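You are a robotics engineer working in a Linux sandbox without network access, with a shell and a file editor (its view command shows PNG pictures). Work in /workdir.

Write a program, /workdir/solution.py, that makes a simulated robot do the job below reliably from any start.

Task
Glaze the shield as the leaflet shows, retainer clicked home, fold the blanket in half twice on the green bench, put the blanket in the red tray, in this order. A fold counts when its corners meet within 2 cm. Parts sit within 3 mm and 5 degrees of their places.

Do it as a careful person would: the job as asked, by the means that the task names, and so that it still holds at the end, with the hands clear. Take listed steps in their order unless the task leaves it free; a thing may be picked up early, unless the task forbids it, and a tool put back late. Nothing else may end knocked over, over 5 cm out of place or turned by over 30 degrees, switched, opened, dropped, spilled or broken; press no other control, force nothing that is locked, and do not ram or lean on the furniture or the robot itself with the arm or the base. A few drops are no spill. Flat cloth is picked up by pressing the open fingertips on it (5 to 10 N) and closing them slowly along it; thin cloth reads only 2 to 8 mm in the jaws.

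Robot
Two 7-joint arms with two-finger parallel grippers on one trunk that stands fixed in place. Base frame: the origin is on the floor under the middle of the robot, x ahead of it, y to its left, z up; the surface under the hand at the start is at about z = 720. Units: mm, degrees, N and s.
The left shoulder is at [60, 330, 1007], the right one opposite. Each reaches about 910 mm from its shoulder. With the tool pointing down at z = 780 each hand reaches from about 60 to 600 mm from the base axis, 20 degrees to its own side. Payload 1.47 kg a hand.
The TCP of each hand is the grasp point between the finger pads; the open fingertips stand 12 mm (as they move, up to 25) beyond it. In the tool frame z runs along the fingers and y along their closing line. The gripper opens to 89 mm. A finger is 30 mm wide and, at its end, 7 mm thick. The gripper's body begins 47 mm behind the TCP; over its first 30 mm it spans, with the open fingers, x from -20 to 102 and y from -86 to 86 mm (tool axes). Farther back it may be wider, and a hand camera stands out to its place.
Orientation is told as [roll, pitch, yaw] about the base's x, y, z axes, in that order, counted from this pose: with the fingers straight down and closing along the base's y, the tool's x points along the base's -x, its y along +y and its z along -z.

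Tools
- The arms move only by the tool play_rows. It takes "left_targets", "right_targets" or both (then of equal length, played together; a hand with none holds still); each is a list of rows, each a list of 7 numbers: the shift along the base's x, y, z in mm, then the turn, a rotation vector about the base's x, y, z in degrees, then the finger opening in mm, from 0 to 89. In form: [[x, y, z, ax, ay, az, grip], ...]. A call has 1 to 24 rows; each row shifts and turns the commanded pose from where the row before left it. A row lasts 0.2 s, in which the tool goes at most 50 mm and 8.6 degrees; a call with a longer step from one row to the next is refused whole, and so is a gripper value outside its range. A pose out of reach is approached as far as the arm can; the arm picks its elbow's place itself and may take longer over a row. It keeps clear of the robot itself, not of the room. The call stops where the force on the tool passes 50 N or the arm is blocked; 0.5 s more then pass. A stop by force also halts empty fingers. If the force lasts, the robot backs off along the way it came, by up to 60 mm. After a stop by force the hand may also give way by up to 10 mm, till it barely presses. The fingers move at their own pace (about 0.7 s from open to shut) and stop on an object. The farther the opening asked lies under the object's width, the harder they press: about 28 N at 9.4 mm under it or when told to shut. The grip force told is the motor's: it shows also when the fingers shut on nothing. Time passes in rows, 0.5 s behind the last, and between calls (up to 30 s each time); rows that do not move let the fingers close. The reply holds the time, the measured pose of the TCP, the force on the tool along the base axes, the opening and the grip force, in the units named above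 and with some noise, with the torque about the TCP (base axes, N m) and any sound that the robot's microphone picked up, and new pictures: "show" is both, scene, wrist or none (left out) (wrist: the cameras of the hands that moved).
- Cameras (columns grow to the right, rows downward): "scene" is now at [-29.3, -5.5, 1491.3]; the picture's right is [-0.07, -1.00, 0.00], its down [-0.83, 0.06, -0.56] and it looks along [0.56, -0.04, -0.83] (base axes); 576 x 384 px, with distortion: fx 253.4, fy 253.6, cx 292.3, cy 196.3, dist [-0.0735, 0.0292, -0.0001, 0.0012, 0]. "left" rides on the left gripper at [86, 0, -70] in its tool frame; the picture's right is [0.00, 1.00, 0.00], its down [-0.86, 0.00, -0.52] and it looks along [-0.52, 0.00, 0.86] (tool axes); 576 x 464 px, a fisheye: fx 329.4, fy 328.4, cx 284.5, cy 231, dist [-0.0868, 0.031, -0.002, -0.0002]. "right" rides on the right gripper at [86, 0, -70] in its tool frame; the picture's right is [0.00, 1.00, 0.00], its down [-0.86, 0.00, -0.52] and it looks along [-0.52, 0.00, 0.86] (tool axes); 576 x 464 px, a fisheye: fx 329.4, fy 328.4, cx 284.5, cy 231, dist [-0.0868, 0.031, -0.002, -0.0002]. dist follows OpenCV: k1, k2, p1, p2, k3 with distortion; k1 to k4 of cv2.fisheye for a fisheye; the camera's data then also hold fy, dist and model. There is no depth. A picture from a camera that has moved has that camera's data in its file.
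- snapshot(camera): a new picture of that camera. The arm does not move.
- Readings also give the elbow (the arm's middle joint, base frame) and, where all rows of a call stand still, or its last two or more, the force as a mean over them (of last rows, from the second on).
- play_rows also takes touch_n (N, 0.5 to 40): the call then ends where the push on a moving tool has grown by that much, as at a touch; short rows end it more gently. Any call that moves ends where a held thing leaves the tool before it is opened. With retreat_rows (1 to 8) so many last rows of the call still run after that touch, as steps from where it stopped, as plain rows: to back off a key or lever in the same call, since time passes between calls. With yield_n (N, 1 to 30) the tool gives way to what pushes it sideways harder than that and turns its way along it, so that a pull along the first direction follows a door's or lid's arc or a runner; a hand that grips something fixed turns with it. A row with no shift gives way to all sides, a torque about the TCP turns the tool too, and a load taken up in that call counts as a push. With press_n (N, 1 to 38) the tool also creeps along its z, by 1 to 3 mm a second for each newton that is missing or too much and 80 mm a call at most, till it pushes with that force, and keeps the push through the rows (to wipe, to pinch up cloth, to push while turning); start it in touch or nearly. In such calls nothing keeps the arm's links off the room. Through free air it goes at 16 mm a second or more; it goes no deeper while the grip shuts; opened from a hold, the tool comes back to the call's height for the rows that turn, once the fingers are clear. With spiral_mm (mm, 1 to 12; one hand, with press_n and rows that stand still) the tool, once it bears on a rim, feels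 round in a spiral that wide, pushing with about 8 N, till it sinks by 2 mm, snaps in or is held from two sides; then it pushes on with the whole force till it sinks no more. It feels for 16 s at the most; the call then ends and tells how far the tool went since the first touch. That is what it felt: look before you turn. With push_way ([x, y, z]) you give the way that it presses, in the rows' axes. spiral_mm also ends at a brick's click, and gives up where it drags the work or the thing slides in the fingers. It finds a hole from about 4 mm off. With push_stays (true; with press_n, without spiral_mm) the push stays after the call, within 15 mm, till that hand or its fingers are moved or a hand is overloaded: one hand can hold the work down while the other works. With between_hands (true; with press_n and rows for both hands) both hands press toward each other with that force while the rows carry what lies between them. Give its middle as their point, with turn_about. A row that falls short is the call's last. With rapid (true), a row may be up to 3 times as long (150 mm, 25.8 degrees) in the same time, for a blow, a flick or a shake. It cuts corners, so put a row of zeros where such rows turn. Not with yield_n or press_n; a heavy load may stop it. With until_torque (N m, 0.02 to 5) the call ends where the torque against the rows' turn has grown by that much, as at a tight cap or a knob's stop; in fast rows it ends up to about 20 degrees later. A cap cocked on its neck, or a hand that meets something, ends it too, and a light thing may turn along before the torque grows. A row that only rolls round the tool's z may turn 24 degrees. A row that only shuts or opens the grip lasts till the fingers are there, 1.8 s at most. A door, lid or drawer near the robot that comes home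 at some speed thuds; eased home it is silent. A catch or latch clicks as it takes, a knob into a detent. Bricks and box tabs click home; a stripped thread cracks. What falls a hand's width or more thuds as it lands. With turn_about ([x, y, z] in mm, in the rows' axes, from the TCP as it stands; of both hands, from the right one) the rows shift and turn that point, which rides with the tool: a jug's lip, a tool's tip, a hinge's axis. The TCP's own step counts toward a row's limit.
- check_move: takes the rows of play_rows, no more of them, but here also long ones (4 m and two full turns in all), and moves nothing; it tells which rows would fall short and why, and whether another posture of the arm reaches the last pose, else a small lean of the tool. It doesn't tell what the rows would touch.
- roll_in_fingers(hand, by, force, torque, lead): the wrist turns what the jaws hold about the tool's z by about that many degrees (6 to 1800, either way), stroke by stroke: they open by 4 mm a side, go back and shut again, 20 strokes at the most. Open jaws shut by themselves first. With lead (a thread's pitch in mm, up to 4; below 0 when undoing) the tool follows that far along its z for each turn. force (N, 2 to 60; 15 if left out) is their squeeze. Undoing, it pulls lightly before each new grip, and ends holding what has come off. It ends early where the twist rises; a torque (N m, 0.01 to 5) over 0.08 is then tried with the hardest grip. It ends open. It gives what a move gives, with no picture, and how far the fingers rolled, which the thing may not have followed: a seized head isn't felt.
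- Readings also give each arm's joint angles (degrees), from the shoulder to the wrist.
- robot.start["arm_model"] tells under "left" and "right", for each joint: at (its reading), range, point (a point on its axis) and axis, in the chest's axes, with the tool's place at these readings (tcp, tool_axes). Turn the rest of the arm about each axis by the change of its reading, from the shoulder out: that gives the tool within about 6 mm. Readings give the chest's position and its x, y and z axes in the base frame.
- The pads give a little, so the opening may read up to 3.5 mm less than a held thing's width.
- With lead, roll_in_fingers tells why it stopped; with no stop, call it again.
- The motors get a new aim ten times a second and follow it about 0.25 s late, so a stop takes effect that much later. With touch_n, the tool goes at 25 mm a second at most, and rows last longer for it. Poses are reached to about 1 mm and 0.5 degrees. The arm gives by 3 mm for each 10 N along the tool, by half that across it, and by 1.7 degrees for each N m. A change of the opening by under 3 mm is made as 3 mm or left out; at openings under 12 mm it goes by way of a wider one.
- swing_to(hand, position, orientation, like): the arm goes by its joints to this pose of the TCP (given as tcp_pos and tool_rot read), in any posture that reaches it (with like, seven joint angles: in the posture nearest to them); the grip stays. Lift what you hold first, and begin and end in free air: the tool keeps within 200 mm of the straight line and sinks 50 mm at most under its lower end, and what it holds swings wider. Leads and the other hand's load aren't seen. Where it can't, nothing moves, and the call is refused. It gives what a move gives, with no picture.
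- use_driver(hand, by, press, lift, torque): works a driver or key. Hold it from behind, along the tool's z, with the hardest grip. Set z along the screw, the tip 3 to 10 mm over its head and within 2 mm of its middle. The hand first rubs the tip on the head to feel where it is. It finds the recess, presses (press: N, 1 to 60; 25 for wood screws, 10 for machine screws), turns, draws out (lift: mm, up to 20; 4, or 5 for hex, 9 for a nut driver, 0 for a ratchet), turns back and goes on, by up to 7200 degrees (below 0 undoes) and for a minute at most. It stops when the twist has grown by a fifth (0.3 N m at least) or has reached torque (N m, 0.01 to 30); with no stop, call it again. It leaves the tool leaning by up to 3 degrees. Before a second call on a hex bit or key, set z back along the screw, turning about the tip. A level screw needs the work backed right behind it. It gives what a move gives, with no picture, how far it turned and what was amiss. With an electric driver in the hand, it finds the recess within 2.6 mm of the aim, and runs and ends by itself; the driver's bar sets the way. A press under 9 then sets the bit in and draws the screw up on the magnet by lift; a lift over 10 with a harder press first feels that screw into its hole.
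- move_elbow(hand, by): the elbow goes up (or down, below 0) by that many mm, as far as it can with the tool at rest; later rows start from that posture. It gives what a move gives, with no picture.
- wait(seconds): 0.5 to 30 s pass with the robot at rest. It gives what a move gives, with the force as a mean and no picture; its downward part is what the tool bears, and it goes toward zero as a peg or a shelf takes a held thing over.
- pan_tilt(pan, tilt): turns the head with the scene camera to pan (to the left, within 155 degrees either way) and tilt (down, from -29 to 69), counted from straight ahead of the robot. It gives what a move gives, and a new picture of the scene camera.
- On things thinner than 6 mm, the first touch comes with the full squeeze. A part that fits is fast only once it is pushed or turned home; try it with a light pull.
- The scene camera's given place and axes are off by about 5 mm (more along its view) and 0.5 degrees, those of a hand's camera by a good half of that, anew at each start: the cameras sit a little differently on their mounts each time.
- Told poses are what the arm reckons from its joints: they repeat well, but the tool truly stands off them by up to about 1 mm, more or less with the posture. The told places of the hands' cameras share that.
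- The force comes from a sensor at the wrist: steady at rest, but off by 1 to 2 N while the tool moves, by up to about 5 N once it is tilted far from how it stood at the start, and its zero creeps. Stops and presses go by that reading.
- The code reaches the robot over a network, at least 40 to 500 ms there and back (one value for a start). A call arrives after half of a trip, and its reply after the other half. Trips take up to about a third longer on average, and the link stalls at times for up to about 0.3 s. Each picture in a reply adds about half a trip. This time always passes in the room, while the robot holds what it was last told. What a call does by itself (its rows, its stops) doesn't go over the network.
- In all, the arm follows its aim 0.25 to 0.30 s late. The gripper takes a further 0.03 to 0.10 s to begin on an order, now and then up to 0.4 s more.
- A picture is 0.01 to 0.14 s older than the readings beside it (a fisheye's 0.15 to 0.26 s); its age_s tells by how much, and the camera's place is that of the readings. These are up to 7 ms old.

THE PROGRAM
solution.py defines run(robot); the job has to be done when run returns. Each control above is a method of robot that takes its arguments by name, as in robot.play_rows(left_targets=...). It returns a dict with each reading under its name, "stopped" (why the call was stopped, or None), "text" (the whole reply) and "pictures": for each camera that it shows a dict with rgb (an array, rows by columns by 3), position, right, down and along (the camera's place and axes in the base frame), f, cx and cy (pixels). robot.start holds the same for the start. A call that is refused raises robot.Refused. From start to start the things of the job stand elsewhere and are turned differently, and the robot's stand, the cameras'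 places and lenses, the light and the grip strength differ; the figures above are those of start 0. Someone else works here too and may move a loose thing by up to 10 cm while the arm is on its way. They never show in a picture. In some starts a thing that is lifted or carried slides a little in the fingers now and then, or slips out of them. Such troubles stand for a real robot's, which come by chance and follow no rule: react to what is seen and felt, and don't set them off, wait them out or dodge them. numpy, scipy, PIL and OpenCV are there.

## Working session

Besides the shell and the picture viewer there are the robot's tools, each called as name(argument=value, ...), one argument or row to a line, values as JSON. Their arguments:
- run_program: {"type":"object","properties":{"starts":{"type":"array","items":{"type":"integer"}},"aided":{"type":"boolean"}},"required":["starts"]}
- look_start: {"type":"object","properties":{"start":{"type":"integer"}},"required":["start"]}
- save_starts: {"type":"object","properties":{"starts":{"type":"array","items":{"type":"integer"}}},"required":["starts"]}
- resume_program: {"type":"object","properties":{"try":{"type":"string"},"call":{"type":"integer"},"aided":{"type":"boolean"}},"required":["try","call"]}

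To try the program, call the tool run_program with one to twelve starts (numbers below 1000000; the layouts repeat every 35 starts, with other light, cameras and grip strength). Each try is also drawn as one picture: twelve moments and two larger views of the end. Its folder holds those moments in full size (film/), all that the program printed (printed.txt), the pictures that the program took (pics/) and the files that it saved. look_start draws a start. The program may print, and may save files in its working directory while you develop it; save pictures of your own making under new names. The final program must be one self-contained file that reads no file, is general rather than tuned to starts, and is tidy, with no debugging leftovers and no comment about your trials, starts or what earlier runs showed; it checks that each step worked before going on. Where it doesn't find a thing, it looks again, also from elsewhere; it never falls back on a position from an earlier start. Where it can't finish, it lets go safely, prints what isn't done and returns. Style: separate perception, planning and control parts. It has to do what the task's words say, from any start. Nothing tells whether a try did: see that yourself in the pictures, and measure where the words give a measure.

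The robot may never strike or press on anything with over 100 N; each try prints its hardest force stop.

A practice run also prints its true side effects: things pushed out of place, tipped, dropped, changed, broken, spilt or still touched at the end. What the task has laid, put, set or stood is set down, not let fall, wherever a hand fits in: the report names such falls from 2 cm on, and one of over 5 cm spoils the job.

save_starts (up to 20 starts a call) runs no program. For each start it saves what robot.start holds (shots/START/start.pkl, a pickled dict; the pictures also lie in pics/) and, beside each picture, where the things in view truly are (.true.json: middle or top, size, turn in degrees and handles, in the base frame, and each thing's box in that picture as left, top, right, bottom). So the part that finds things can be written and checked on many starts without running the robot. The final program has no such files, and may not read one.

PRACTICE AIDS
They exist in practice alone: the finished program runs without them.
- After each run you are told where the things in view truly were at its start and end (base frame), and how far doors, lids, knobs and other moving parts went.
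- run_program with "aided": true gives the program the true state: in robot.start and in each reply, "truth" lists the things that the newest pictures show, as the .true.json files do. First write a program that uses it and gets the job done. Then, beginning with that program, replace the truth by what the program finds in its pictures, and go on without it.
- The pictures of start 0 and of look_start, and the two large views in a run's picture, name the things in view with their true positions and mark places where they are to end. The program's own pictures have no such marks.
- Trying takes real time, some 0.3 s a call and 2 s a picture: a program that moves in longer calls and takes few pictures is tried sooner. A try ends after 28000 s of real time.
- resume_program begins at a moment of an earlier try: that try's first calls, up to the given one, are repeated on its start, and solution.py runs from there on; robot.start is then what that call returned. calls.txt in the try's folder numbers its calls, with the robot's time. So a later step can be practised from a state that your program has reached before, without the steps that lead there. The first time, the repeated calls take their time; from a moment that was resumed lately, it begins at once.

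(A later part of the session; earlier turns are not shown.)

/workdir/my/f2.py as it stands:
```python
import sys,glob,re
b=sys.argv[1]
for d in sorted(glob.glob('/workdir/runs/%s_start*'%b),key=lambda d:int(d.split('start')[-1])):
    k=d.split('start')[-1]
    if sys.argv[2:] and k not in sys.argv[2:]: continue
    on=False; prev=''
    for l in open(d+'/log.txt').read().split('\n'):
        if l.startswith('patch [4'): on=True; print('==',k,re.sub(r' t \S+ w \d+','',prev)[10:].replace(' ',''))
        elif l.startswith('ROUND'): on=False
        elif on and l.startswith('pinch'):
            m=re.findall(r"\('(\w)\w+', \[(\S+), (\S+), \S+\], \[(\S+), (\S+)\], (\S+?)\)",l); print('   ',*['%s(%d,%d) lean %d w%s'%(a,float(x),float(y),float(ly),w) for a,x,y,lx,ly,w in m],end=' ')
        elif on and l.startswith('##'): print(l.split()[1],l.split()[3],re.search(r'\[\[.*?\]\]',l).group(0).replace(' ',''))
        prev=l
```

```bash
cd /workdir && python3 my/cs.py 038 75 76 77 78 79 80 81 82 2>&1 | cut -c1-260; python3 my/f2.py 038 | cut -c1-220
```

```text
75 glazed 0)] 355.30 w 630 e0 e395 
   #271 w1409 sq [388.7 398.3 395.1 396.9] [7.4 5.4 4.7 7.1] z[1, 1, 1, 1] d4 
   #280 w1459 sq [387.8 396.6 393.4 396.9] [6. 5.6 4.9 6.6] z[1, 1, 1, 1] d4 
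      #294 w1612 patch [403.5 204.8] 0.965 gaps [2, 396, 9, 386, 395, 387] z[4, 2, 1, 2] SMOOTH SMOOTH ROUND 0 True False e0 FINISHED 2198
76 glazed 0)] 210.70 w 384 e0 e312 e395 
   #205 w1410 sq [392.6 398.4 396.1 396. ] [5.9 7.1 5.7 6.5] z[1, 1, 1, 1] d6 
   #212 w1449 sq [392.5 397. 392.3 397.3] [10.6 6.6 4.6 7. ] z[1, 1, 1, 2] d11 
      #226 w1593 patch [405.1 205.3] 0.966 gaps [3, 397, 13, 383, 396, 384] z[2, 1, 1, 3] 
      #247 w1890 patch [220.8 212.5] 0.928 gaps [15, 30, 20, 25, 46, 10] z[1, 1, 1, 5] ROUND 0 True False FINISHED 2192
77 glazed 0)] 206.70 w 385 e0 e396 clear ['right'] 
   #187 w1347 sq [394.4 403.5 400.1 399.1] [5.7 4.6 6. 4. ] z[3, 1, 1, 8] d4 
   #196 w1387 sq [394.7 404.2 398.2 400. ] [6.1 5.8 7. 4.1] z[3, 4, 1, 8] d8 
      #210 w1560 patch [409.6 207.6] 0.963 gaps [8, 388, 4, 396, 396, 388] z[6, 8, 3, 1] 
      #231 w1847 patch [210. 207.] 0.962 gaps [6, 9, 13, 3, 15, 6] z[7, 9, 1, 1] ROUND 0 True True ledge 5.50 
      #255 w2103 patch [206.3 205.8] 0.971 gaps [6, 6, 9, 2, 10, 4] z[13, 14, 5, 5] FINISHED 2105
78 glazed 0)] 197.60 w 369 e0 e395 e0 e393 FINISHED 2321
79 glazed 0)] 227.20 w 415 e0 e398 clear ['right'] 
   #224 w1643 sq [389.5 397.1 395.3 395. ] [5.1 3.5 5.2 4. ] z[4, 1, 1, 5] d10 
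   #231 w1685 sq [390.5 396.4 393. 395. ] [7.5 3.7 5. 3.7] z[4, 2, 1, 5] d12 
      #245 w1803 patch [405.3 205.1] 0.961 gaps [9, 389, 3, 396, 398, 387] z[1, 4, 2, 1] 
      #266 w2068 patch [205.7 205.6] 0.964 gaps [7, 7, 12, 5, 14, 8] z[2, 7, 1, 1] ROUND 0 True True ledge 4.90 
      #291 w2291 patch [207.4 205.5] 0.964 gaps [8, 6, 6, 5, 11, 5] z[7, 13, 5, 5] FINISHED 2294
80 glazed 0)] 324.10 w 593 FINISHED 597
81 glazed 0)] 184.60 w 354 e0 e380 
   #167 w1256 sq [394.5 402.1 401.1 401.8] [5. 2.2 3.1 3.9] z[1, 1, 5, 1] d4 
   #176 w1294 sq [394.5 401.4 399. 401.4] [9.6 1.5 3.4 3.7] z[1, 1, 5, 2] d9 
      #190 w1425 patch [411.1 208.5] 0.963 gaps [398, 3, 389, 9, 398, 389] z[1, 1, 8, 4] ROUND 0 False False e0 e0 FINISHED 2164
82 glazed 0)] 188.60 w 341 e0 e0 e0 e0 e0 e0 FINISHED 2347
== 71 call257[[363,-228,721],[361,-226,730],[361,164,721],[365,163,721]][2,390,4,391,392,389][409.5206.9]0.97
    l(539,-31) lean 0 w6.0 r(379,-30) lean 0 w6.8 gripped 265 [[363,-211,721],[361,-209,730],[359,148,721],[363,147,721]]
    l(539,-31) lean 0 w5.5 r(379,-30) lean 0 w6.0 gripped 270 [[363,-195,721],[361,-193,730],[359,131,721],[362,130,721]]
lifted 271 [[461,168,749],[461,157,749],[451,175,757],[461,169,752]]
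placed 273 [[463,43,721],[461,35,721],[455,48,722],[461,49,722]]
survey 278 [[463,44,721],[461,36,721],[455,49,722],[461,49,722]]
== 74 call268[[315,-136,722],[314,-134,726],[315,256,725],[316,254,721]][2,390,2,390,392,388][402.5205.1]0.97
    l(493,62) lean 0 w4.8 r(335,61) lean 0 w4.1 gripped 275 [[315,-119,722],[314,-117,726],[310,237,722],[311,235,721]]
    l(493,62) lean 0 w4.8 r(335,61) lean 0 w4.4 gripped 280 [[315,-104,722],[314,-101,725],[310,221,723],[311,219,721]]
lifted 281 [[408,260,752],[412,240,755],[409,267,755],[427,261,739]]
placed 283 [[405,139,721],[402,121,721],[410,146,730],[427,158,721]]
survey 287 [[407,143,721],[403,125,721],[412,148,731],[430,162,721]]
== 75 call294[[315,-232,724],[317,-233,722],[315,163,721],[312,154,722]][2,396,9,386,395,387][403.5204.8]0.96
    l(494,-37) lean 0 w2.2 r(337,-39) lean 0 w2.2 smoothed 305 [[314,-227,724],[316,-230,723],[326,164,722],[321,153,722]]
    l(494,-37) lean 0 w4.1 r(343,-39) lean 0 w3.3 smoothed 315 [[314,-227,724],[315,-230,723],[324,164,722],[320,152,722]]
== 76 call226[[312,-178,722],[315,-179,721],[319,218,721],[314,205,723]][3,397,13,383,396,384][405.1205.3]0.97
    l(492,21) lean 0 w5.4 r(334,22) lean 0 w6.8 gripped 233 [[313,-159,722],[316,-160,721],[318,205,721],[314,192,723]]
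    l(492,21) lean 0 w5.4 r(334,22) lean 0 w4.1 gripped 238 [[313,-142,722],[316,-143,721],[324,194,721],[319,182,723]]
lifted 239 [[404,195,756],[409,200,751],[425,202,732],[413,203,756]]
placed 241 [[395,67,721],[400,82,721],[412,110,721],[402,92,725]]
survey 247 [[395,67,721],[400,82,721],[412,110,721],[402,92,725]]
== 77 call210[[371,169,726],[369,161,728],[365,-227,723],[369,-227,721]][8,388,4,396,396,388][409.6207.6]0.96
    l(548,-29) lean 0 w6.6 r(387,-28) lean 0 w6.6 gripped 218 [[372,154,726],[369,146,727],[364,-209,723],[368,-209,721]]
    l(548,-29) lean 0 w6.2 r(387,-28) lean 0 w6.2 gripped 223 [[369,136,726],[366,128,727],[365,-193,723],[369,-194,721]]
lifted 224 [[460,160,749],[459,164,760],[460,152,750],[463,156,748]]
placed 226 [[462,52,727],[460,46,730],[460,37,721],[465,50,721]]
survey 231 [[462,52,727],[460,46,729],[460,37,721],[465,50,721]]
== 79 call245[[415,211,721],[414,202,724],[414,-187,722],[417,-185,721]][9,389,3,396,398,387][405.3205.1]0.96
    l(592,17) lean 0 w5.1 r(434,15) lean 0 w7.3 gripped 253 [[415,199,721],[414,190,724],[413,-168,722],[416,-165,721]]
    l(592,17) lean 0 w4.1 r(434,15) lean 0 w4.3 gripped 258 [[414,182,721],[413,173,725],[413,-150,722],[416,-148,721]]
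lifted 259 [[473,210,748],[470,214,761],[474,205,749],[476,206,749]]
placed 261 [[476,101,722],[474,94,727],[476,87,721],[481,98,721]]
survey 266 [[476,101,722],[474,94,727],[476,87,721],[481,98,721]]
== 81 call190[[418,167,721],[413,-231,721],[410,-231,728],[418,158,724]][398,3,389,9,398,389][411.1208.5]0.96
```

```bash
cd /workdir && cat src/g_clplan.py src/d_outline.py
```

```text
BLANKET = 391.0
PINCH_OPENING = 45.0
PINCH_DEPTHS = {"corner": 32.0, "edge": 32.0, "side": 16.0}
HANG_YAWS = {"left": 90.0, "right": -90.0}
FREE_DEPTH = 430.0
HEM = 56.0
UNFIT = 200.0
LEDGE_LEAN = 38.0
OVERHANG = 26.0
WIDE = 80.0


def closing_yaw(hand, grip, near):
    """A side is pinched along its edge, a corner or a heap's edge across it."""
    return workable_yaw(hand, grip.xy, heading(grip.inward) + 90 * (grip.kind != "side"), near, room=165)


def pinch_pose(hand, grip, yaw, deeper=0.0, opening=PINCH_OPENING):
    """The open fingertips on the cloth. Far out the tool leans, but only about its closing line."""
    place = grip.xy + (PINCH_DEPTHS[grip.kind] + deeper) * grip.inward
    way = towards(yaw) * np.sign(towards(yaw) @ towards(bearing(hand, place)))
    pose = reaching(hand, at(place, BENCH_Z), yaw, way=way, opening=opening)
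    lean = np.linalg.norm(pose.lean)
    return pose.shifted(*(way * min(2 * lean, 10)), FINGER_HALF * np.sin(np.radians(lean)))


def finger_room(pose, layout):
    """How far the open fingers stay from the tray and from the things on the left."""
    tips = pose.p + tip_reach(PINCH_OPENING) * pose.axes[:, 2]
    return min(layout.room((tips + pose.axes[:, :2] @ (x, y))[:2]) for x in (-15, 15) for y in (-30, 30))


def grip_cost(hand, grip, layout):
    """How awkward this grip is for this hand; from UNFIT on it is not to be tried."""
    pose = pinch_pose(hand, grip, closing_yaw(hand, grip, 0))
    off_bench = max(0, layout.front + 2 - grip.xy[0]) + max(0, pose.p[0] + 70 - layout.front - FREE_DEPTH)
    lean, room = np.linalg.norm(pose.lean), finger_room(pose, layout)
    return 4 * lean + 4 * max(0, 20 - room) + 10 * off_bench + 5 * UNFIT * (lean > 30 or room < 5)


def choose_neighbour(hand, outline, layout, other):
    """The trailing corner that shares an edge with the corner in the other hand."""
    options = [(0.2 * min(sum(v.runs), 400) - abs(v.angle - 90) - 3 * v.blunt - 0.3 * (v.xy[0] - layout.front)
                - grip_cost(hand, Grip(v.xy, v.inward, "corner"), layout), Grip(v.xy, v.inward, "corner"))
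               for v in outline.vertices
               if 170 < np.linalg.norm(v.xy - other[:2]) < BLANKET + 12 and v.xy[0] < other[0] - 90 and v.angle < 130]
    return max(options, key=lambda option: option[0])[1] if options else None


def tip_grips(outline):
    """Places to take a heap by, with their worth: the sharper the better."""
    for vertex in outline.vertices:
        yield 150 - max(vertex.angle, 75) - 2 * min(vertex.blunt, 15), Grip(vertex.xy, vertex.inward, "corner")
    for index in np.flatnonzero(outline.seen)[::15]:
        yield -70, outline.edge_grip(index)


def choose_tip(outline, layout, dice):
    options = [(worth + dice() - grip_cost(hand, grip, layout) + 0.05 * SIDE[hand] * (grip.xy - outline.centre)[1],
                hand, grip) for worth, grip in tip_grips(outline) for hand in HANDS]
    return max(options, key=lambda option: option[0])[1:] if options else None


def choose_far_tip(hand, outline, layout, other):
    options = [(0.3 * worth + np.linalg.norm(grip.xy - other[:2]) - grip_cost(hand, grip, layout), grip)
               for worth, grip in tip_grips(outline) if np.linalg.norm(grip.xy - other[:2]) > 200]
    return max(options, key=lambda option: option[0])[1] if options else None


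def width_of(end):
    return 0.0 if end is None else float(np.linalg.norm(end.corners["left"] - end.corners["right"]))


def inward_of(end, hand):
    """The way along the end from this hand's corner to the other one."""
    return unit(end.corners[OTHER[hand]] - end.corners[hand])


def side_grips(end, distance):
    """Grips on both side edges, this far from the end."""
    return {hand: Grip(end.corners[hand] + distance * end.sides[hand], -SIDE[hand] * across(end.sides[hand]), "side")
            for hand in HANDS}


def hem_grip(end):
    """The grip on the middle of this end, and the hand for it."""
    middle = (end.corners["left"] + end.corners["right"]) / 2
    return "left" if middle[1] > 0 else "right", Grip(middle, unit(end.sides["left"] + end.sides["right"]), "side")


def corner_grip(end, hand):
    inward = unit(end.sides[hand] + inward_of(end, hand))
    return Grip(end.corners[hand] + 6 * inward, inward, "corner")


def is_whole(end):
    """Whether this end has about the blanket's width."""
    return abs(width_of(end) - BLANKET) < 18


def hindered(grips, layout):
    return [hand for hand, grip in grips.items() if grip_cost(hand, grip, layout) >= UNFIT]


def middle_grips(outline):
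    """The middles of both sides, if the blanket lies open with all four corners out."""
    near, far = outline.end(180), outline.end(0)
    if near is None or far is None:
        return None
    lengths = [width_of(near), width_of(far), *(np.linalg.norm(far.corners[h] - near.corners[h]) for h in HANDS)]
    note("square", np.array(lengths), np.array([*near.cuts.values(), *far.cuts.values()]))
    if np.abs(np.array(lengths) - BLANKET).max() > 15 or max(*near.cuts.values(), *far.cuts.values()) > 12.5:
        return None
    return {hand: grip._replace(xy=(near.corners[hand] + far.corners[hand]) / 2 - 2 * near.sides[hand])
            for hand, grip in side_grips(near, BLANKET / 2).items()}


def needs_sweep(end):
    """The hands whose corners of this end do not lie out flat."""
    return [hand for hand in HANDS if is_whole(end) and end.cuts[hand] > 9]


def sweep_path(hand, end):
    """A stroke along the diagonal, just clear of the flat cloth, that ends by pressing the corner down."""
    corner, inward = end.corners[hand], unit(end.sides[hand] + inward_of(end, hand))
    yaw = workable_yaw(hand, corner, heading(inward) + 90, HANG_YAWS[hand])
    lean = reaching(hand, at(corner, BENCH_Z), yaw).lean
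    low = BENCH_Z + FINGER_HALF * np.sin(np.radians(np.linalg.norm(lean)))
    return [reaching(hand, at(corner + inside * inward, low + height), yaw, lean)
            for inside, height in ((72, 75), (68, 8), (14, 8), (14, 1))]


def pair_poses(centre, height, span, yaws, inward=0.0, angle=90.0):
    """Both hands' poses with their fingertips `span` apart and leaning towards each other."""
    return {hand: reaching(hand, at(centre + SIDE[hand] * towards(angle) * span / 2, BENCH_Z + height), yaws[hand],
                           -SIDE[hand] * towards(angle) * inward) for hand in HANDS}


def tandem_poses(centre, height, span, angle=0.0, opening=0.0, lean=0.0):
    """The left hand beyond the right one, the cameras turned away from each other, the fingers closing sideways."""
    return {hand: reaching(hand, at(centre + SIDE[hand] * towards(angle) * span / 2, BENCH_Z + height),
                           90 + 90 * SIDE[hand] + angle, (0, lean * (hand == "right")), np.array([0, -SIDE[hand]]), opening)
            for hand in HANDS}


def ledge_pose(place, height, opening):
    """The right hand leaning at the bench's front edge, the tip of its lower finger at this place and height."""
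    jaw = np.array([np.cos(np.radians(LEDGE_LEAN)), 0, np.sin(np.radians(LEDGE_LEAN))])
    return reaching("right", at(place, BENCH_Z + height) + opening / 2 * jaw, -90, (LEDGE_LEAN, 0), opening=opening)


def lifting_path(place):
    """Poses that raise the packet by its near edge till it hangs."""
    return [reaching("right", at(place + (depth, 0), BENCH_Z + height), -90, (lean, 0))
            for depth, height, lean in ((5, 60, 35), (50, 135, 25), (115, 205, 8))]


def towing_path(tray):
    """Poses that draw the hanging packet over the tray's right rim and lay it down inside."""
    angle = wrap(heading(tray.axis), 90)
    way = towards(angle - 90)
    return [reaching("right", at(tray.centre + ahead * way, BENCH_Z + height), angle - 180, lean * way)
            for ahead, height, lean in ((0, 255, 0), (185, 250, 0), (190, 200, 0), (120, 187, 8), (40, 140, 18),
                                        (-40, 65, 24), (-70, 26, 28), (-74, 15, 28))]


def folded_patch(outline, length, slack):
    """The outline's rectangle, if it is that of the blanket folded neatly to this length and half its width."""
    patch = outline.patch
    note("patch", patch.size, "%.3f" % patch.fill)
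    neat = (np.abs(patch.size - (length + 13, BLANKET / 2 + 10)).max() < slack and patch.fill > 0.985 - 0.006 * slack)
    return patch if neat else None


Vertex = namedtuple("Vertex", "xy inward angle blunt runs index")
Grip = namedtuple("Grip", "xy inward kind")
End = namedtuple("End", "corners sides cuts")
Patch = namedtuple("Patch", "centre axis size fill")
TRAY_HALF = 135.0
TRAY_RIM_Z = BENCH_Z + 35


class Layout(namedtuple("Layout", "front left tray")):
    """The bench's front edge, and the things and the tray that bound the free strip of bench on either side."""

    @property
    def right(self):
        return self.tray.centre[1] + TRAY_HALF * np.abs(self.tray.axis).sum()

    @property
    def middle(self):
        return (np.clip(self.left, self.right + 400, self.right + 500) + self.right) / 2

    def place(self, depth, aside=0.0):
        return np.array([self.front + depth, self.middle + aside])

    def outside_tray(self, xy):
        """How far a place lies outside the tray's walls; below zero within them."""
        beyond = np.abs(np.array([self.tray.axis, across(self.tray.axis)]) @ (xy - self.tray.centre)) - TRAY_HALF
        return np.linalg.norm(np.maximum(beyond, 0)) + min(beyond.max(), 0)

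    def room(self, xy):
        return min(self.outside_tray(xy), self.left + 10 - xy[1])


def opened(mask, radius):
    return cv2.morphologyEx(mask.astype(np.uint8), cv2.MORPH_OPEN, disc(radius)) > 0


def enclose(grid, mask):
    """The smallest rectangle round a mask: its middle, its longer axis, its measures and how full it is."""
    centre, size, angle = cv2.minAreaRect(grid.xy[mask].astype(np.float32))
    size = np.array(size) + grid.step
    return Patch(np.array(centre), towards(angle + 90 * (size[1] > size[0])), np.sort(size)[::-1],
                 mask.sum() * grid.step ** 2 / size.prod())


def find_tray(view, z):
    grid = Grid(view.origin[:2] + (150, 0), (400, 700), 3.0)
    red = largest_blob(opened(colour_classes(view.top(grid, z))["red"], 1))
    return grid, red if red.sum() * grid.step ** 2 > 9000 else None


def find_layout(view):
    grid, tray = find_tray(view, BENCH_Z)
    classes = colour_classes(view.top(grid, BENCH_Z))
    bench = opened(classes["bench"], 2)
    columns = np.flatnonzero(bench.sum(0) > 30)
    first = bench.argmax(0)[columns]
    shown = view.top(grid, BENCH_Z).max(-1)[np.maximum(first - 6, 0), columns] > 12
    if tray is None or shown.sum() < 40:
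        return None
    front, right = np.percentile(grid.xy[first[shown], 0, 0], 30), np.percentile(grid.xy[tray][:, 1], 99.5)
    near = (grid.xy[..., 0] > front + 15) & (grid.xy[..., 0] < front + 420) & (grid.xy[..., 1] > right + 200)
    blanket = ndimage.binary_dilation(largest_blob(opened(classes["cloth"], 1)), disc(5))
    others = grid.xy[opened(classes["cloth"] | classes["mat"], 1) & near & ~blanket][:, 1]
    left = np.percentile(others, 1) if len(others) > 60 else right + 480
    left = np.clip(left, right + 380, right + 600)
    return Layout(front, left, enclose(*find_tray(view, TRAY_RIM_Z)))


class Outline:
    """The blanket's outline on the bench, with its corners and straight edges."""

    SPACING = 2.0

    def __init__(self, view, grid, layout, z=BENCH_Z + 2):
        self.grid, self.top = grid, view.top(grid, z)
        classes = colour_classes(self.top)
        x, y = np.moveaxis(grid.xy, -1, 0)
        lens_stand = (y > layout.left) & (x < layout.front + 150)
        self.mask = ndimage.binary_fill_holes(largest_blob(opened(classes["cloth"] & ~lens_stand, 2.0 / grid.step)))
        self.area = self.mask.sum() * grid.step ** 2
        self.rim, self.seen, self.vertices = np.zeros((0, 2)), np.zeros(0, bool), []
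        if self.area > 300:
            self.centre = grid.xy[self.mask].mean(0)
            self._trace(classes["bench"] | classes["red"] | classes["mat"] | (x < layout.front))
            self._find_vertices()

    def _trace(self, ground):
        contours = cv2.findContours(self.mask.astype(np.uint8), cv2.RETR_EXTERNAL, cv2.CHAIN_APPROX_NONE)[0]
        rim = ndimage.gaussian_filter1d(self.grid.place(max(contours, key=len)[:, 0, ::-1]), 1.0, axis=0, mode="wrap")
        if cv2.contourArea(rim.astype(np.float32), oriented=True) < 0:
            rim = rim[::-1]
        closed = np.vstack([rim, rim[:1]])
        length = np.r_[0, np.cumsum(np.linalg.norm(np.diff(closed, axis=0), axis=1))]
        marks = np.arange(0, length[-1], self.SPACING)
        self.rim = np.column_stack([np.interp(marks, length, closed[:, k]) for k in (0, 1)])
        gap = ndimage.distance_transform_edt(~ndimage.binary_opening(ground)) * self.grid.step
        self.seen = ndimage.map_coordinates(gap, self.grid.cell(self.rim).T, order=1) < 9

    def stretch(self, index, first, last):
        """Rim points from `first` to `last` mm beyond the rim point `index`."""
        steps = np.linspace(first, last, int(abs(last - first) / self.SPACING) + 1) / self.SPACING
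        return self.rim[(index + np.round(steps).astype(int)) % len(self.rim)]

    def run(self, index, way, slack=7.0):
        """How far the rim goes on straight from a rim point."""
        points = self.stretch(index, 0, way * min(420, len(self.rim) * self.SPACING / 2)) - self.rim[index]
        for count in range(8, len(points), 2):
            bow = np.abs(points[:count] @ across(unit(points[count]))).max()
            if bow > slack or not self.seen[(index + way * count) % len(self.rim)]:
                break
        return float(np.linalg.norm(points[min(count, len(points) - 1) - 2]))

    def _find_vertices(self):
        back, ahead = (np.roll(self.rim, way * 11, 0) - self.rim for way in (1, -1))
        bend = wrap(np.degrees(np.arctan2(ahead[:, 1], ahead[:, 0]) - np.arctan2(-back[:, 1], -back[:, 0])))
        peaks = (bend == ndimage.maximum_filter1d(bend, 25, mode="wrap")) & (bend > 28)
        for index in np.flatnonzero(peaks & (ndimage.uniform_filter1d(self.seen * 1.0, 17, mode="wrap") > 0.8)):
            lines = [fit_line(self.stretch(index, way * 8, way * 44)) for way in (-1, 1)]
            angle = (heading(lines[0][1]) - heading(lines[1][1])) % 360
            meet = cross_lines(*lines) if 30 < angle < 150 else self.rim[index]
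            blunt = float(np.linalg.norm(meet - self.rim[index]))
            self.vertices.append(Vertex(meet if blunt < 5 else self.rim[index],
                                        towards(heading(lines[1][1]) + angle / 2), angle, blunt,
                                        (self.run(index, -1), self.run(index, 1)), index))

    @property
    def found(self):
        return self.area > 8000

    @property
    def patch(self):
        return enclose(self.grid, self.mask)

    def edge_grip(self, index, kind="edge"):
        middle, way = fit_line(self.stretch(index, -26, 26))
        return Grip(middle, across(way), kind)

    def grip_near(self, grip, scope=50.0):
        """The same place on the rim as this outline shows it, or None."""
        if grip.kind == "corner":
            near = [v for v in self.vertices
                    if np.linalg.norm(v.xy - grip.xy) < scope and v.inward @ grip.inward > 0.6 and v.angle < 150]
            if near:
                best = min(near, key=lambda v: np.linalg.norm(v.xy - grip.xy) + 0.5 * v.angle)
                return Grip(best.xy, best.inward, "corner")
        for index in np.argsort(np.linalg.norm(self.rim - grip.xy, axis=1)):
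            if np.linalg.norm(self.rim[index] - grip.xy) > scope:
                break
            if self.seen[index] and self.edge_grip(index).inward @ grip.inward > 0.5:
                return self.edge_grip(index)
        return None

    def end(self, way):
        """The straight edge that faces this way: where it meets the sides, how they run, what the corners lack."""
        def outermost(angle):
            depth = self.rim @ towards(angle)
            return np.flatnonzero(self.seen & (depth > np.percentile(depth, 96) - 7))

        if not self.found:
            return None
        angle = max(way + np.arange(-36, 37), key=lambda angle: len(outermost(angle)))
        on_edge = outermost(angle)
        if len(on_edge) * self.SPACING < 150:
            return None
        along = self.rim[on_edge] @ across(towards(angle))
        edge, found = fit_line(self.rim[on_edge[np.argsort(along)]]), []
        for index, step in ((on_edge[along.argmin()], -1), (on_edge[along.argmax()], 1)):
            beyond = self.stretch(index, 0, 400 * step)
            depth = np.maximum.accumulate((edge[0] - beyond) @ across(-edge[1]))
            points = beyond[(depth > 62) & (depth < 170)]
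            if len(points) < 30:
                return None
            side = fit_line(points)
            if np.abs((points - side[0]) @ across(side[1])).max() > 7 or abs(side[1] @ edge[1]) > 0.3:
                return None
            corner = cross_lines(edge, side)
            found.append((corner, side[1], np.linalg.norm(self.rim - corner, axis=1).min()))
        found.sort(key=lambda entry: -entry[0][1])
        return End(*(dict(zip(HANDS, column)) for column in zip(*found)))


def fit_line(points):
    """A point of the best line, and its direction from the first point to the last."""
    middle = points.mean(0)
    way = np.linalg.svd(points - middle, full_matrices=False)[2][0]
    return middle, way if way @ (points[-1] - points[0]) >= 0 else -way


def cross_lines(first, second):
    (p, u), (q, v) = first, second
    return p + u * ((q - p) @ across(v)) / (u @ across(v))
```

```bash
cd /workdir && for k in 76 77; do grep -n -B4 -A3 "STOP.*\(50\|force\)" runs/038_start$k/calls.log | grep -v "^--" | cut -c1-260 | grep -B4 -A3 "passed\|50 N" | head -30; done; cat runs/038_start80/log.txt | cut -c1-250
```

```text
221-    l n=21 p[554.1, 360.4, 771.1] r[0.2, -0.2, 90.8] F[0.4, 0.9, 1.1] w50.0/27.2 q[-14  23  10 123  -7  35 -87]
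222:    STOP stopped in row 21 (left hand): the force on the tool changed by as much as was asked; the commanded pose now lies on the row's line, as far along as the tool got
223-#102 play_rows {'press_n': 35} t=208.2 w=379(+9)
224-    l n=14 p[554.5, 360.5, 760.8] r[0.3, -0.4, 90.8] F[-1.1, 0.1, 3.8] w50.0/27.0 q[-13  25  10 122  -8  34 -87]
225:    STOP stopped in row 13 (left hand): the force on the tool passed its limit at 50 N (the readings are from after the stop); the commanded pose is now the measured one
226-    TEXT heard: snap | stops so far: 1, the hardest at 50 N
227-#103 play_rows {} t=209.7 w=382(+3)
228-    l n=3 p[555.5, 360.3, 760.2] r[0.4, -0.4, 90.7] F[-0.3, 0.1, -0.1] w58.1/0.1 q[-13  25  10 122  -8  34 -87]
268-    TEXT stops so far: 1, the hardest at 50 N
269-    cloth [[641, 69, 721], [724, -49, 721], [540, -105, 723], [536, 102, 721]] 0.25 793.0
270-#117 play_rows {'touch_n': 3} t=238.0 w=443(+11)
271-    r n=5 p[542.3, -79.7, 745.2] r[-0.2, -0.1, -161.6] F[0.1, 0.1, 1.1] w44.9/0.4 q[  6  36  23 110 -21  38  23]
272:    STOP stopped in row 5 (right hand): the force on the tool changed by as much as was asked; the commanded pose now lies on the row's line, as far along as the tool got
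273-    TEXT stops so far: 1, the hardest at 50 N
274-    cloth [[641, 69, 721], [724, -49, 721], [541, -105, 721], [536, 102, 721]] 0.25 793.0
275-#118 play_rows {'press_n': 7} t=244.8 w=482(+40)
296-    TEXT stops so far: 1, the hardest at 50 N
297-    cloth [[641, 69, 721], [727, -45, 721], [532, -101, 724], [534, 102, 721]] 0.26 792.0
298-#124 play_rows {'touch_n': 3} t=253.7 w=515(+7)
299-    r n=5 p[530.8, -60.9, 745.9] r[0.1, 0.2, -176.5] F[0.2, 0.4, 1.7] w45.2/0.1 q[ 11  35  20 111 -19  37  39]
300:    STOP stopped in row 5 (right hand): the force on the tool changed by as much as was asked; the commanded pose now lies on the row's line, as far along as the tool got
301-    TEXT stops so far: 1, the hardest at 50 N
302-    cloth [[641, 69, 721], [727, -45, 721], [534, -101, 721], [533, 103, 721]] 0.26 792.0
303-#125 play_rows {'press_n': 7} t=256.3 w=534(+19)
328-    TEXT stops so far: 1, the hardest at 50 N
329-    cloth [[487, 202, 721], [483, -101, 721], [507, -146, 772], [431, 14, 721]] 0.21 882.0
330-#132 play_rows {'touch_n': 3} t=271.3 w=619(+6)
331-    l n=5 p[486.0, 164.0, 745.8] r[-0.1, -0.3, 14.7] F[-0.1, 0.0, 1.8] w45.2/0.2 q[   9   22   11  132   -9   27 -137]
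332:    STOP stopped in row 5 (left hand): the force on the tool changed by as much as was asked; the commanded pose now lies on the row's line, as far along as the tool got
333-    TEXT stops so far: 1, the hardest at 50 N
218-    l n=21 p[604.5, 310.7, 772.3] r[0.3, 0.3, 90.9] F[0.3, 0.7, 0.9] w49.9/26.9 q[-19  32  23 110 -18  42 -75]
219:    STOP stopped in row 21 (left hand): the force on the tool changed by as much as was asked; the commanded pose now lies on the row's line, as far along as the tool got
220-#100 play_rows {'press_n': 35} t=204.0 w=381(+7)
221-    l n=14 p[605.1, 310.3, 765.1] r[0.2, 0.2, 91.0] F[-2.1, 0.4, 3.5] w49.9/27.6 q[-19  33  22 110 -19  41 -75]
222:    STOP stopped in row 9 (left hand): the force on the tool passed its limit at 50 N (the readings are from after the stop); the commanded pose is now the measured one
223-    TEXT heard: snap | stops so far: 1, the hardest at 50 N
224-#101 play_rows {} t=205.7 w=384(+3)
225-    l n=3 p[605.1, 310.3, 765.1] r[0.2, 0.2, 90.9] F[0.2, -0.2, 0.2] w58.1/0.1 q[-19  33  22 110 -19  41 -75]
256-    TEXT stops so far: 1, the hardest at 50 N
257-    cloth [[570, -38, 721], [659, -133, 721], [425, -152, 721], [463, 32, 722]] 0.31 789.0
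258-#112 play_rows {'touch_n': 3} t=227.1 w=439(+15)
259-    r n=5 p[444.6, -201.4, 745.8] r[0.3, 0.2, -25.0] F[-0.2, -0.1, 1.1] w45.2/0.5 q[   7   15   11  142   -6   23 -132]
260:    STOP stopped in row 5 (right hand): the force on the tool changed by as much as was asked; the commanded pose now lies on the row's line, as far along as the tool got
261-    TEXT stops so far: 1, the hardest at 50 N
262-    cloth [[570, -38, 721], [659, -133, 721], [424, -147, 721], [463, 32, 722]] 0.31 790.0
263-#113 play_rows {'press_n': 7} t=229.5 w=464(+24)
283-    TEXT stops so far: 1, the hardest at 50 N
284-    cloth [[549, 65, 721], [507, -115, 722], [520, -181, 824], [473, -28, 731]] 0.31 871.0
285-#119 play_rows {'touch_n': 3} t=243.7 w=578(+9)
286-    l n=5 p[549.6, 82.9, 744.9] r[0.0, 0.0, 175.5] F[0.2, -0.2, 1.5] w45.2/0.2 q[ 24  34   3 110  -3  36  24]
287:    STOP stopped in row 5 (left hand): the force on the tool changed by as much as was asked; the commanded pose now lies on the row's line, as far along as the tool got
288-    TEXT stops so far: 1, the hardest at 50 N
289-    cloth [[550, 60, 720], [507, -115, 722], [519, -181, 824], [473, -28, 731]] 0.31 871.0
290-#120 play_rows {'press_n': 7} t=250.3 w=628(+50)
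302-    cloth [[466, 103, 1101], [450, 18, 861], [446, -133, 1098], [413, 45, 1022]] 0.17 1135.0
303-#123 play_rows {'touch_n': 3} t=258.2 w=684(+18)
304-    l n=14 p[464.9, 173.1, 1129.8] r[-0.3, 30.2, 89.7] F[0.2, -2.7, 0.2] w2.7/28.3 q[  2 -14   3 110  31  82 -89]
305-    r n=14 p[464.9, -244.3, 1131.0] r[0.0, 30.3, -89.8] F[-0.2, 2.5, 0.1] w2.7/27.7 q[  1 -14  -6 109  29  87 -96]
306:    STOP stopped in row 12 (right hand): the force on the tool changed by as much as was asked; the commanded pose now lies on the row's line, as far along as the tool got
307-    TEXT stops so far: 1, the hardest at 50 N
VARIANT 0 True
S [656. 415.]
pocket [556.1 419.3 742.1] 90.00 1.00
calibrated [556.2 415.4 744. ] 90.25 [-0.5 -3.2 -3.6  0.1 -0.1  0.3] 1.00
felt [  0.4  -0.2 -11. ] 40.40 [-0.2  0.   0.4]
fingers -0.01
candidates cover [(0.73, [384.0, 317.0, 746.0]), (0.69, [386.0, 483.0, 746.0]), (0.53, [260.0, 245.0, 746.0]), (0.52, [260.0, 361.0, 746.0])]
measured cover (array([377.4, 318.4, 732.8]), 166.8, 1.0) 0.97
grip 0 3 [-0.2  0.3 19.2] [0. 0.] False 0.37 49.90 [-0.6  0.2 -0.1]
carry [-0.6  0.3 19.7] [-0.1  0.  -0.1] 0.86 over 1.91 pocket [-0.  -0.4  0. ] 90.33 1.00
inserted stopped in row 24 (left hand): the force on the tool changed gap 1.99 [-0.6  1.2 -9. ] [-0.5 -0.2 -0.2]
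ATTEMPT cover 0 True True [555.3 413.7 750. ]
felt [ 0.1 -0.  -8.9] 40.00 [-0.4  0.   0.3]
RISE cover 2.06
candidates filter [(0.97, [385.0, 410.0, 724.0])]
measured filter (array([391. , 406.6, 734.3]), 4.1, 1.3) 0.94
grip 0 3 [ 0.1  0.4 18.5] [0. 0.] False -0.23 49.90 [-0.3 -0.3 -0.4]
ATTEMPT filter 0 True False [390.8 406.6 754.9]
candidates filter [(0.81, [387.0, 407.0, 724.0])]
measured filter (array([391.5, 406. , 733.9]), 2.1, 0.3) 0.93
grip 0 3 [-0.1 -0.1 19. ] [-0. -0.] False -0.01 49.90 [-0.8  0.   2.5]
carry [-0.2 -0.  21.9] [ 0.9 -0.1 -0.2] 0.98 over -0.43 pocket [ 0.4 -1.4  0. ] 90.83 1.00
inserted None gap -0.87 [-0.3  0.1 -9.8] [-2.4 -0.5  6. ]
ATTEMPT filter 0 True True [554.2 412.4 748.3]
felt [ 1.2  0.1 -6. ] 39.60 [-0.4 -0.4  0.2]
RISE filter 2.86
candidates cover [(0.71, [385.0, 483.0, 746.0]), (0.53, [247.0, 243.0, 734.0]), (0.51, [141.0, 13.0, 746.0]), (0.49, [283.0, 361.0, 746.0])]
measured cover (array([379.5, 489.3, 732.9]), 13.6, 0.2) 1.00
grip 0 3 [ 0.1  0.  19.6] [0. 0.] False 0.76 49.90 [-0.4  0.2  0.1]
carry [-0.4  0.1 20.6] [-0.5 -0.5  0.1] 0.93 over 1.24 pocket [ 0.2 -1.   0. ] 91.28 1.00
inserted stopped in row 16 (left hand): the force on the tool changed gap 6.60 [-1.3  0.8  0.5] [-0.1  0.5  1.4]
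carry [-0.4  0.1 20.5] [-0.3 -0.6  0.2] 0.93 over 1.24 pocket [-0.6 -0.8  0. ] 91.45 1.00
inserted stopped in row 23 (left hand): the force on the tool changed gap 0.88 [-1.2  0.9 -5.2] [0.1 0.4 0.8]
ATTEMPT cover 0 True True [553.2 409.1 750.2]
felt [ 1.  -0.1 -4.3] 40.40 [-0.3 -0.4  0.2]
RISE cover 1.78
candidates retainer [(0.73, [428.0, 230.0, 724.0])]
measured retainer (array([426.2, 229.4, 727.7]), -1.0, 1.1) 1.00
grip 0 3 [ 0.3  0.2 20.8] [0. 0.] False 0.25 49.90 [-0.3 -0.4 -0.3]
ATTEMPT retainer 0 True False [554.8 445.7 779.9]
pocket [554.  410.1 744. ] 91.78 0.87
felt [ 0.2  0.6 -4.2] 40.00 [-0.1  0.   0.2]
RISE retainer 0.06
candidates retainer [(0.9, [543.0, 410.0, 746.0]), (0.31, [539.0, 452.0, 724.0]), (0.3, [571.0, 436.0, 734.0]), (0.27, [501.0, 432.0, 734.0])]
measured retainer (array([547.5, 410.5, 752.1]), 1.8, 1.2) 0.97
measured retainer (array([546.5, 410.4, 751. ]), 2.0, 1.0) 0.96
measured retainer (array([546.9, 409.8, 750.7]), 2.0, 0.6) 0.97
candidates retainer [(0.89, [545.0, 410.0, 746.0]), (0.32, [541.0, 452.0, 724.0]), (0.29, [575.0, 438.0, 746.0]), (0.35, [545.0, 366.0, 746.0])]
measured retainer (array([547.6, 410.3, 752.2]), 1.8, 0.5) 0.91
measured retainer (array([546.4, 410.2, 750.9]), 2.0, 0.8) 0.95
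measured retainer (array([546.7, 410. , 751.2]), 1.8, 0.3) 0.99
candidates retainer [(0.97, [546.0, 412.0, 746.0]), (0.38, [542.0, 460.0, 734.0]), (0.35, [544.0, 372.0, 734.0])]
measured retainer (array([547.1, 410.4, 751. ]), 1.7, 0.8) 0.96
measured retainer (array([547.2, 410.4, 751.1]), 1.8, 0.2) 0.97
measured retainer (array([546.3, 410.8, 750.2]), 2.0, 0.7) 0.94
candidates retainer [(0.83, [546.0, 410.0, 746.0]), (0.31, [538.0, 450.0, 724.0]), (0.32, [538.0, 360.0, 724.0])]
measured retainer (array([547.6, 410.4, 751.9]), 1.8, 0.8) 0.98
measured retainer (array([547.5, 411.1, 752.6]), 2.0, 0.8) 0.99
measured retainer (array([546. , 410.5, 750.7]), 1.7, 0.7) 0.99
candidates retainer [(0.89, [544.0, 414.0, 746.0]), (0.36, [542.0, 458.0, 746.0]), (0.35, [546.0, 372.0, 746.0])]
measured retainer (array([547.4, 410.1, 752.2]), 1.7, 1.1) 0.91
measured retainer (array([547.5, 410.4, 751.1]), 1.9, 0.1) 0.96
measured retainer (array([546.4, 410.3, 750.1]), 1.8, 0.3) 0.93
candidates retainer [(0.95, [542.0, 412.0, 746.0]), (0.35, [538.0, 454.0, 746.0]), (0.34, [542.0, 368.0, 746.0])]
measured retainer (array([547. , 410.4, 751.3]), 1.8, 1.6) 0.90
measured retainer (array([547.2, 410.5, 751.6]), 1.9, 0.8) 0.91
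measured retainer (array([546.7, 410.5, 750.3]), 1.9, 0.6) 0.91
candidates retainer [(0.64, [544.0, 410.0, 746.0]), (0.33, [530.0, 460.0, 724.0]), (0.31, [512.0, 388.0, 724.0]), (0.28, [542.0, 368.0, 734.0])]
measured retainer (array([547.4, 410.3, 752. ]), 1.8, 0.9) 0.94
measured retainer (array([547.3, 410.9, 752.4]), 2.0, 1.2) 0.99
measured retainer (array([546.6, 410.1, 751. ]), 1.9, 0.5) 0.98
GLAZED [('cover ', [555.0, 411.0, 734.0], -88.0, 0), ('cover ', [555.0, 409.0, 739.0], -88.0, 0), ('filter', [555.0, 411.0, 736.0], -88.0, 0), ('lens r', [547.0, 410.0, 750.0], 2.0, 0), ('hand s', [654.0, 413.0, 744.0], -88.0, 0)] 324.10 w 593
FINISHED 597
```

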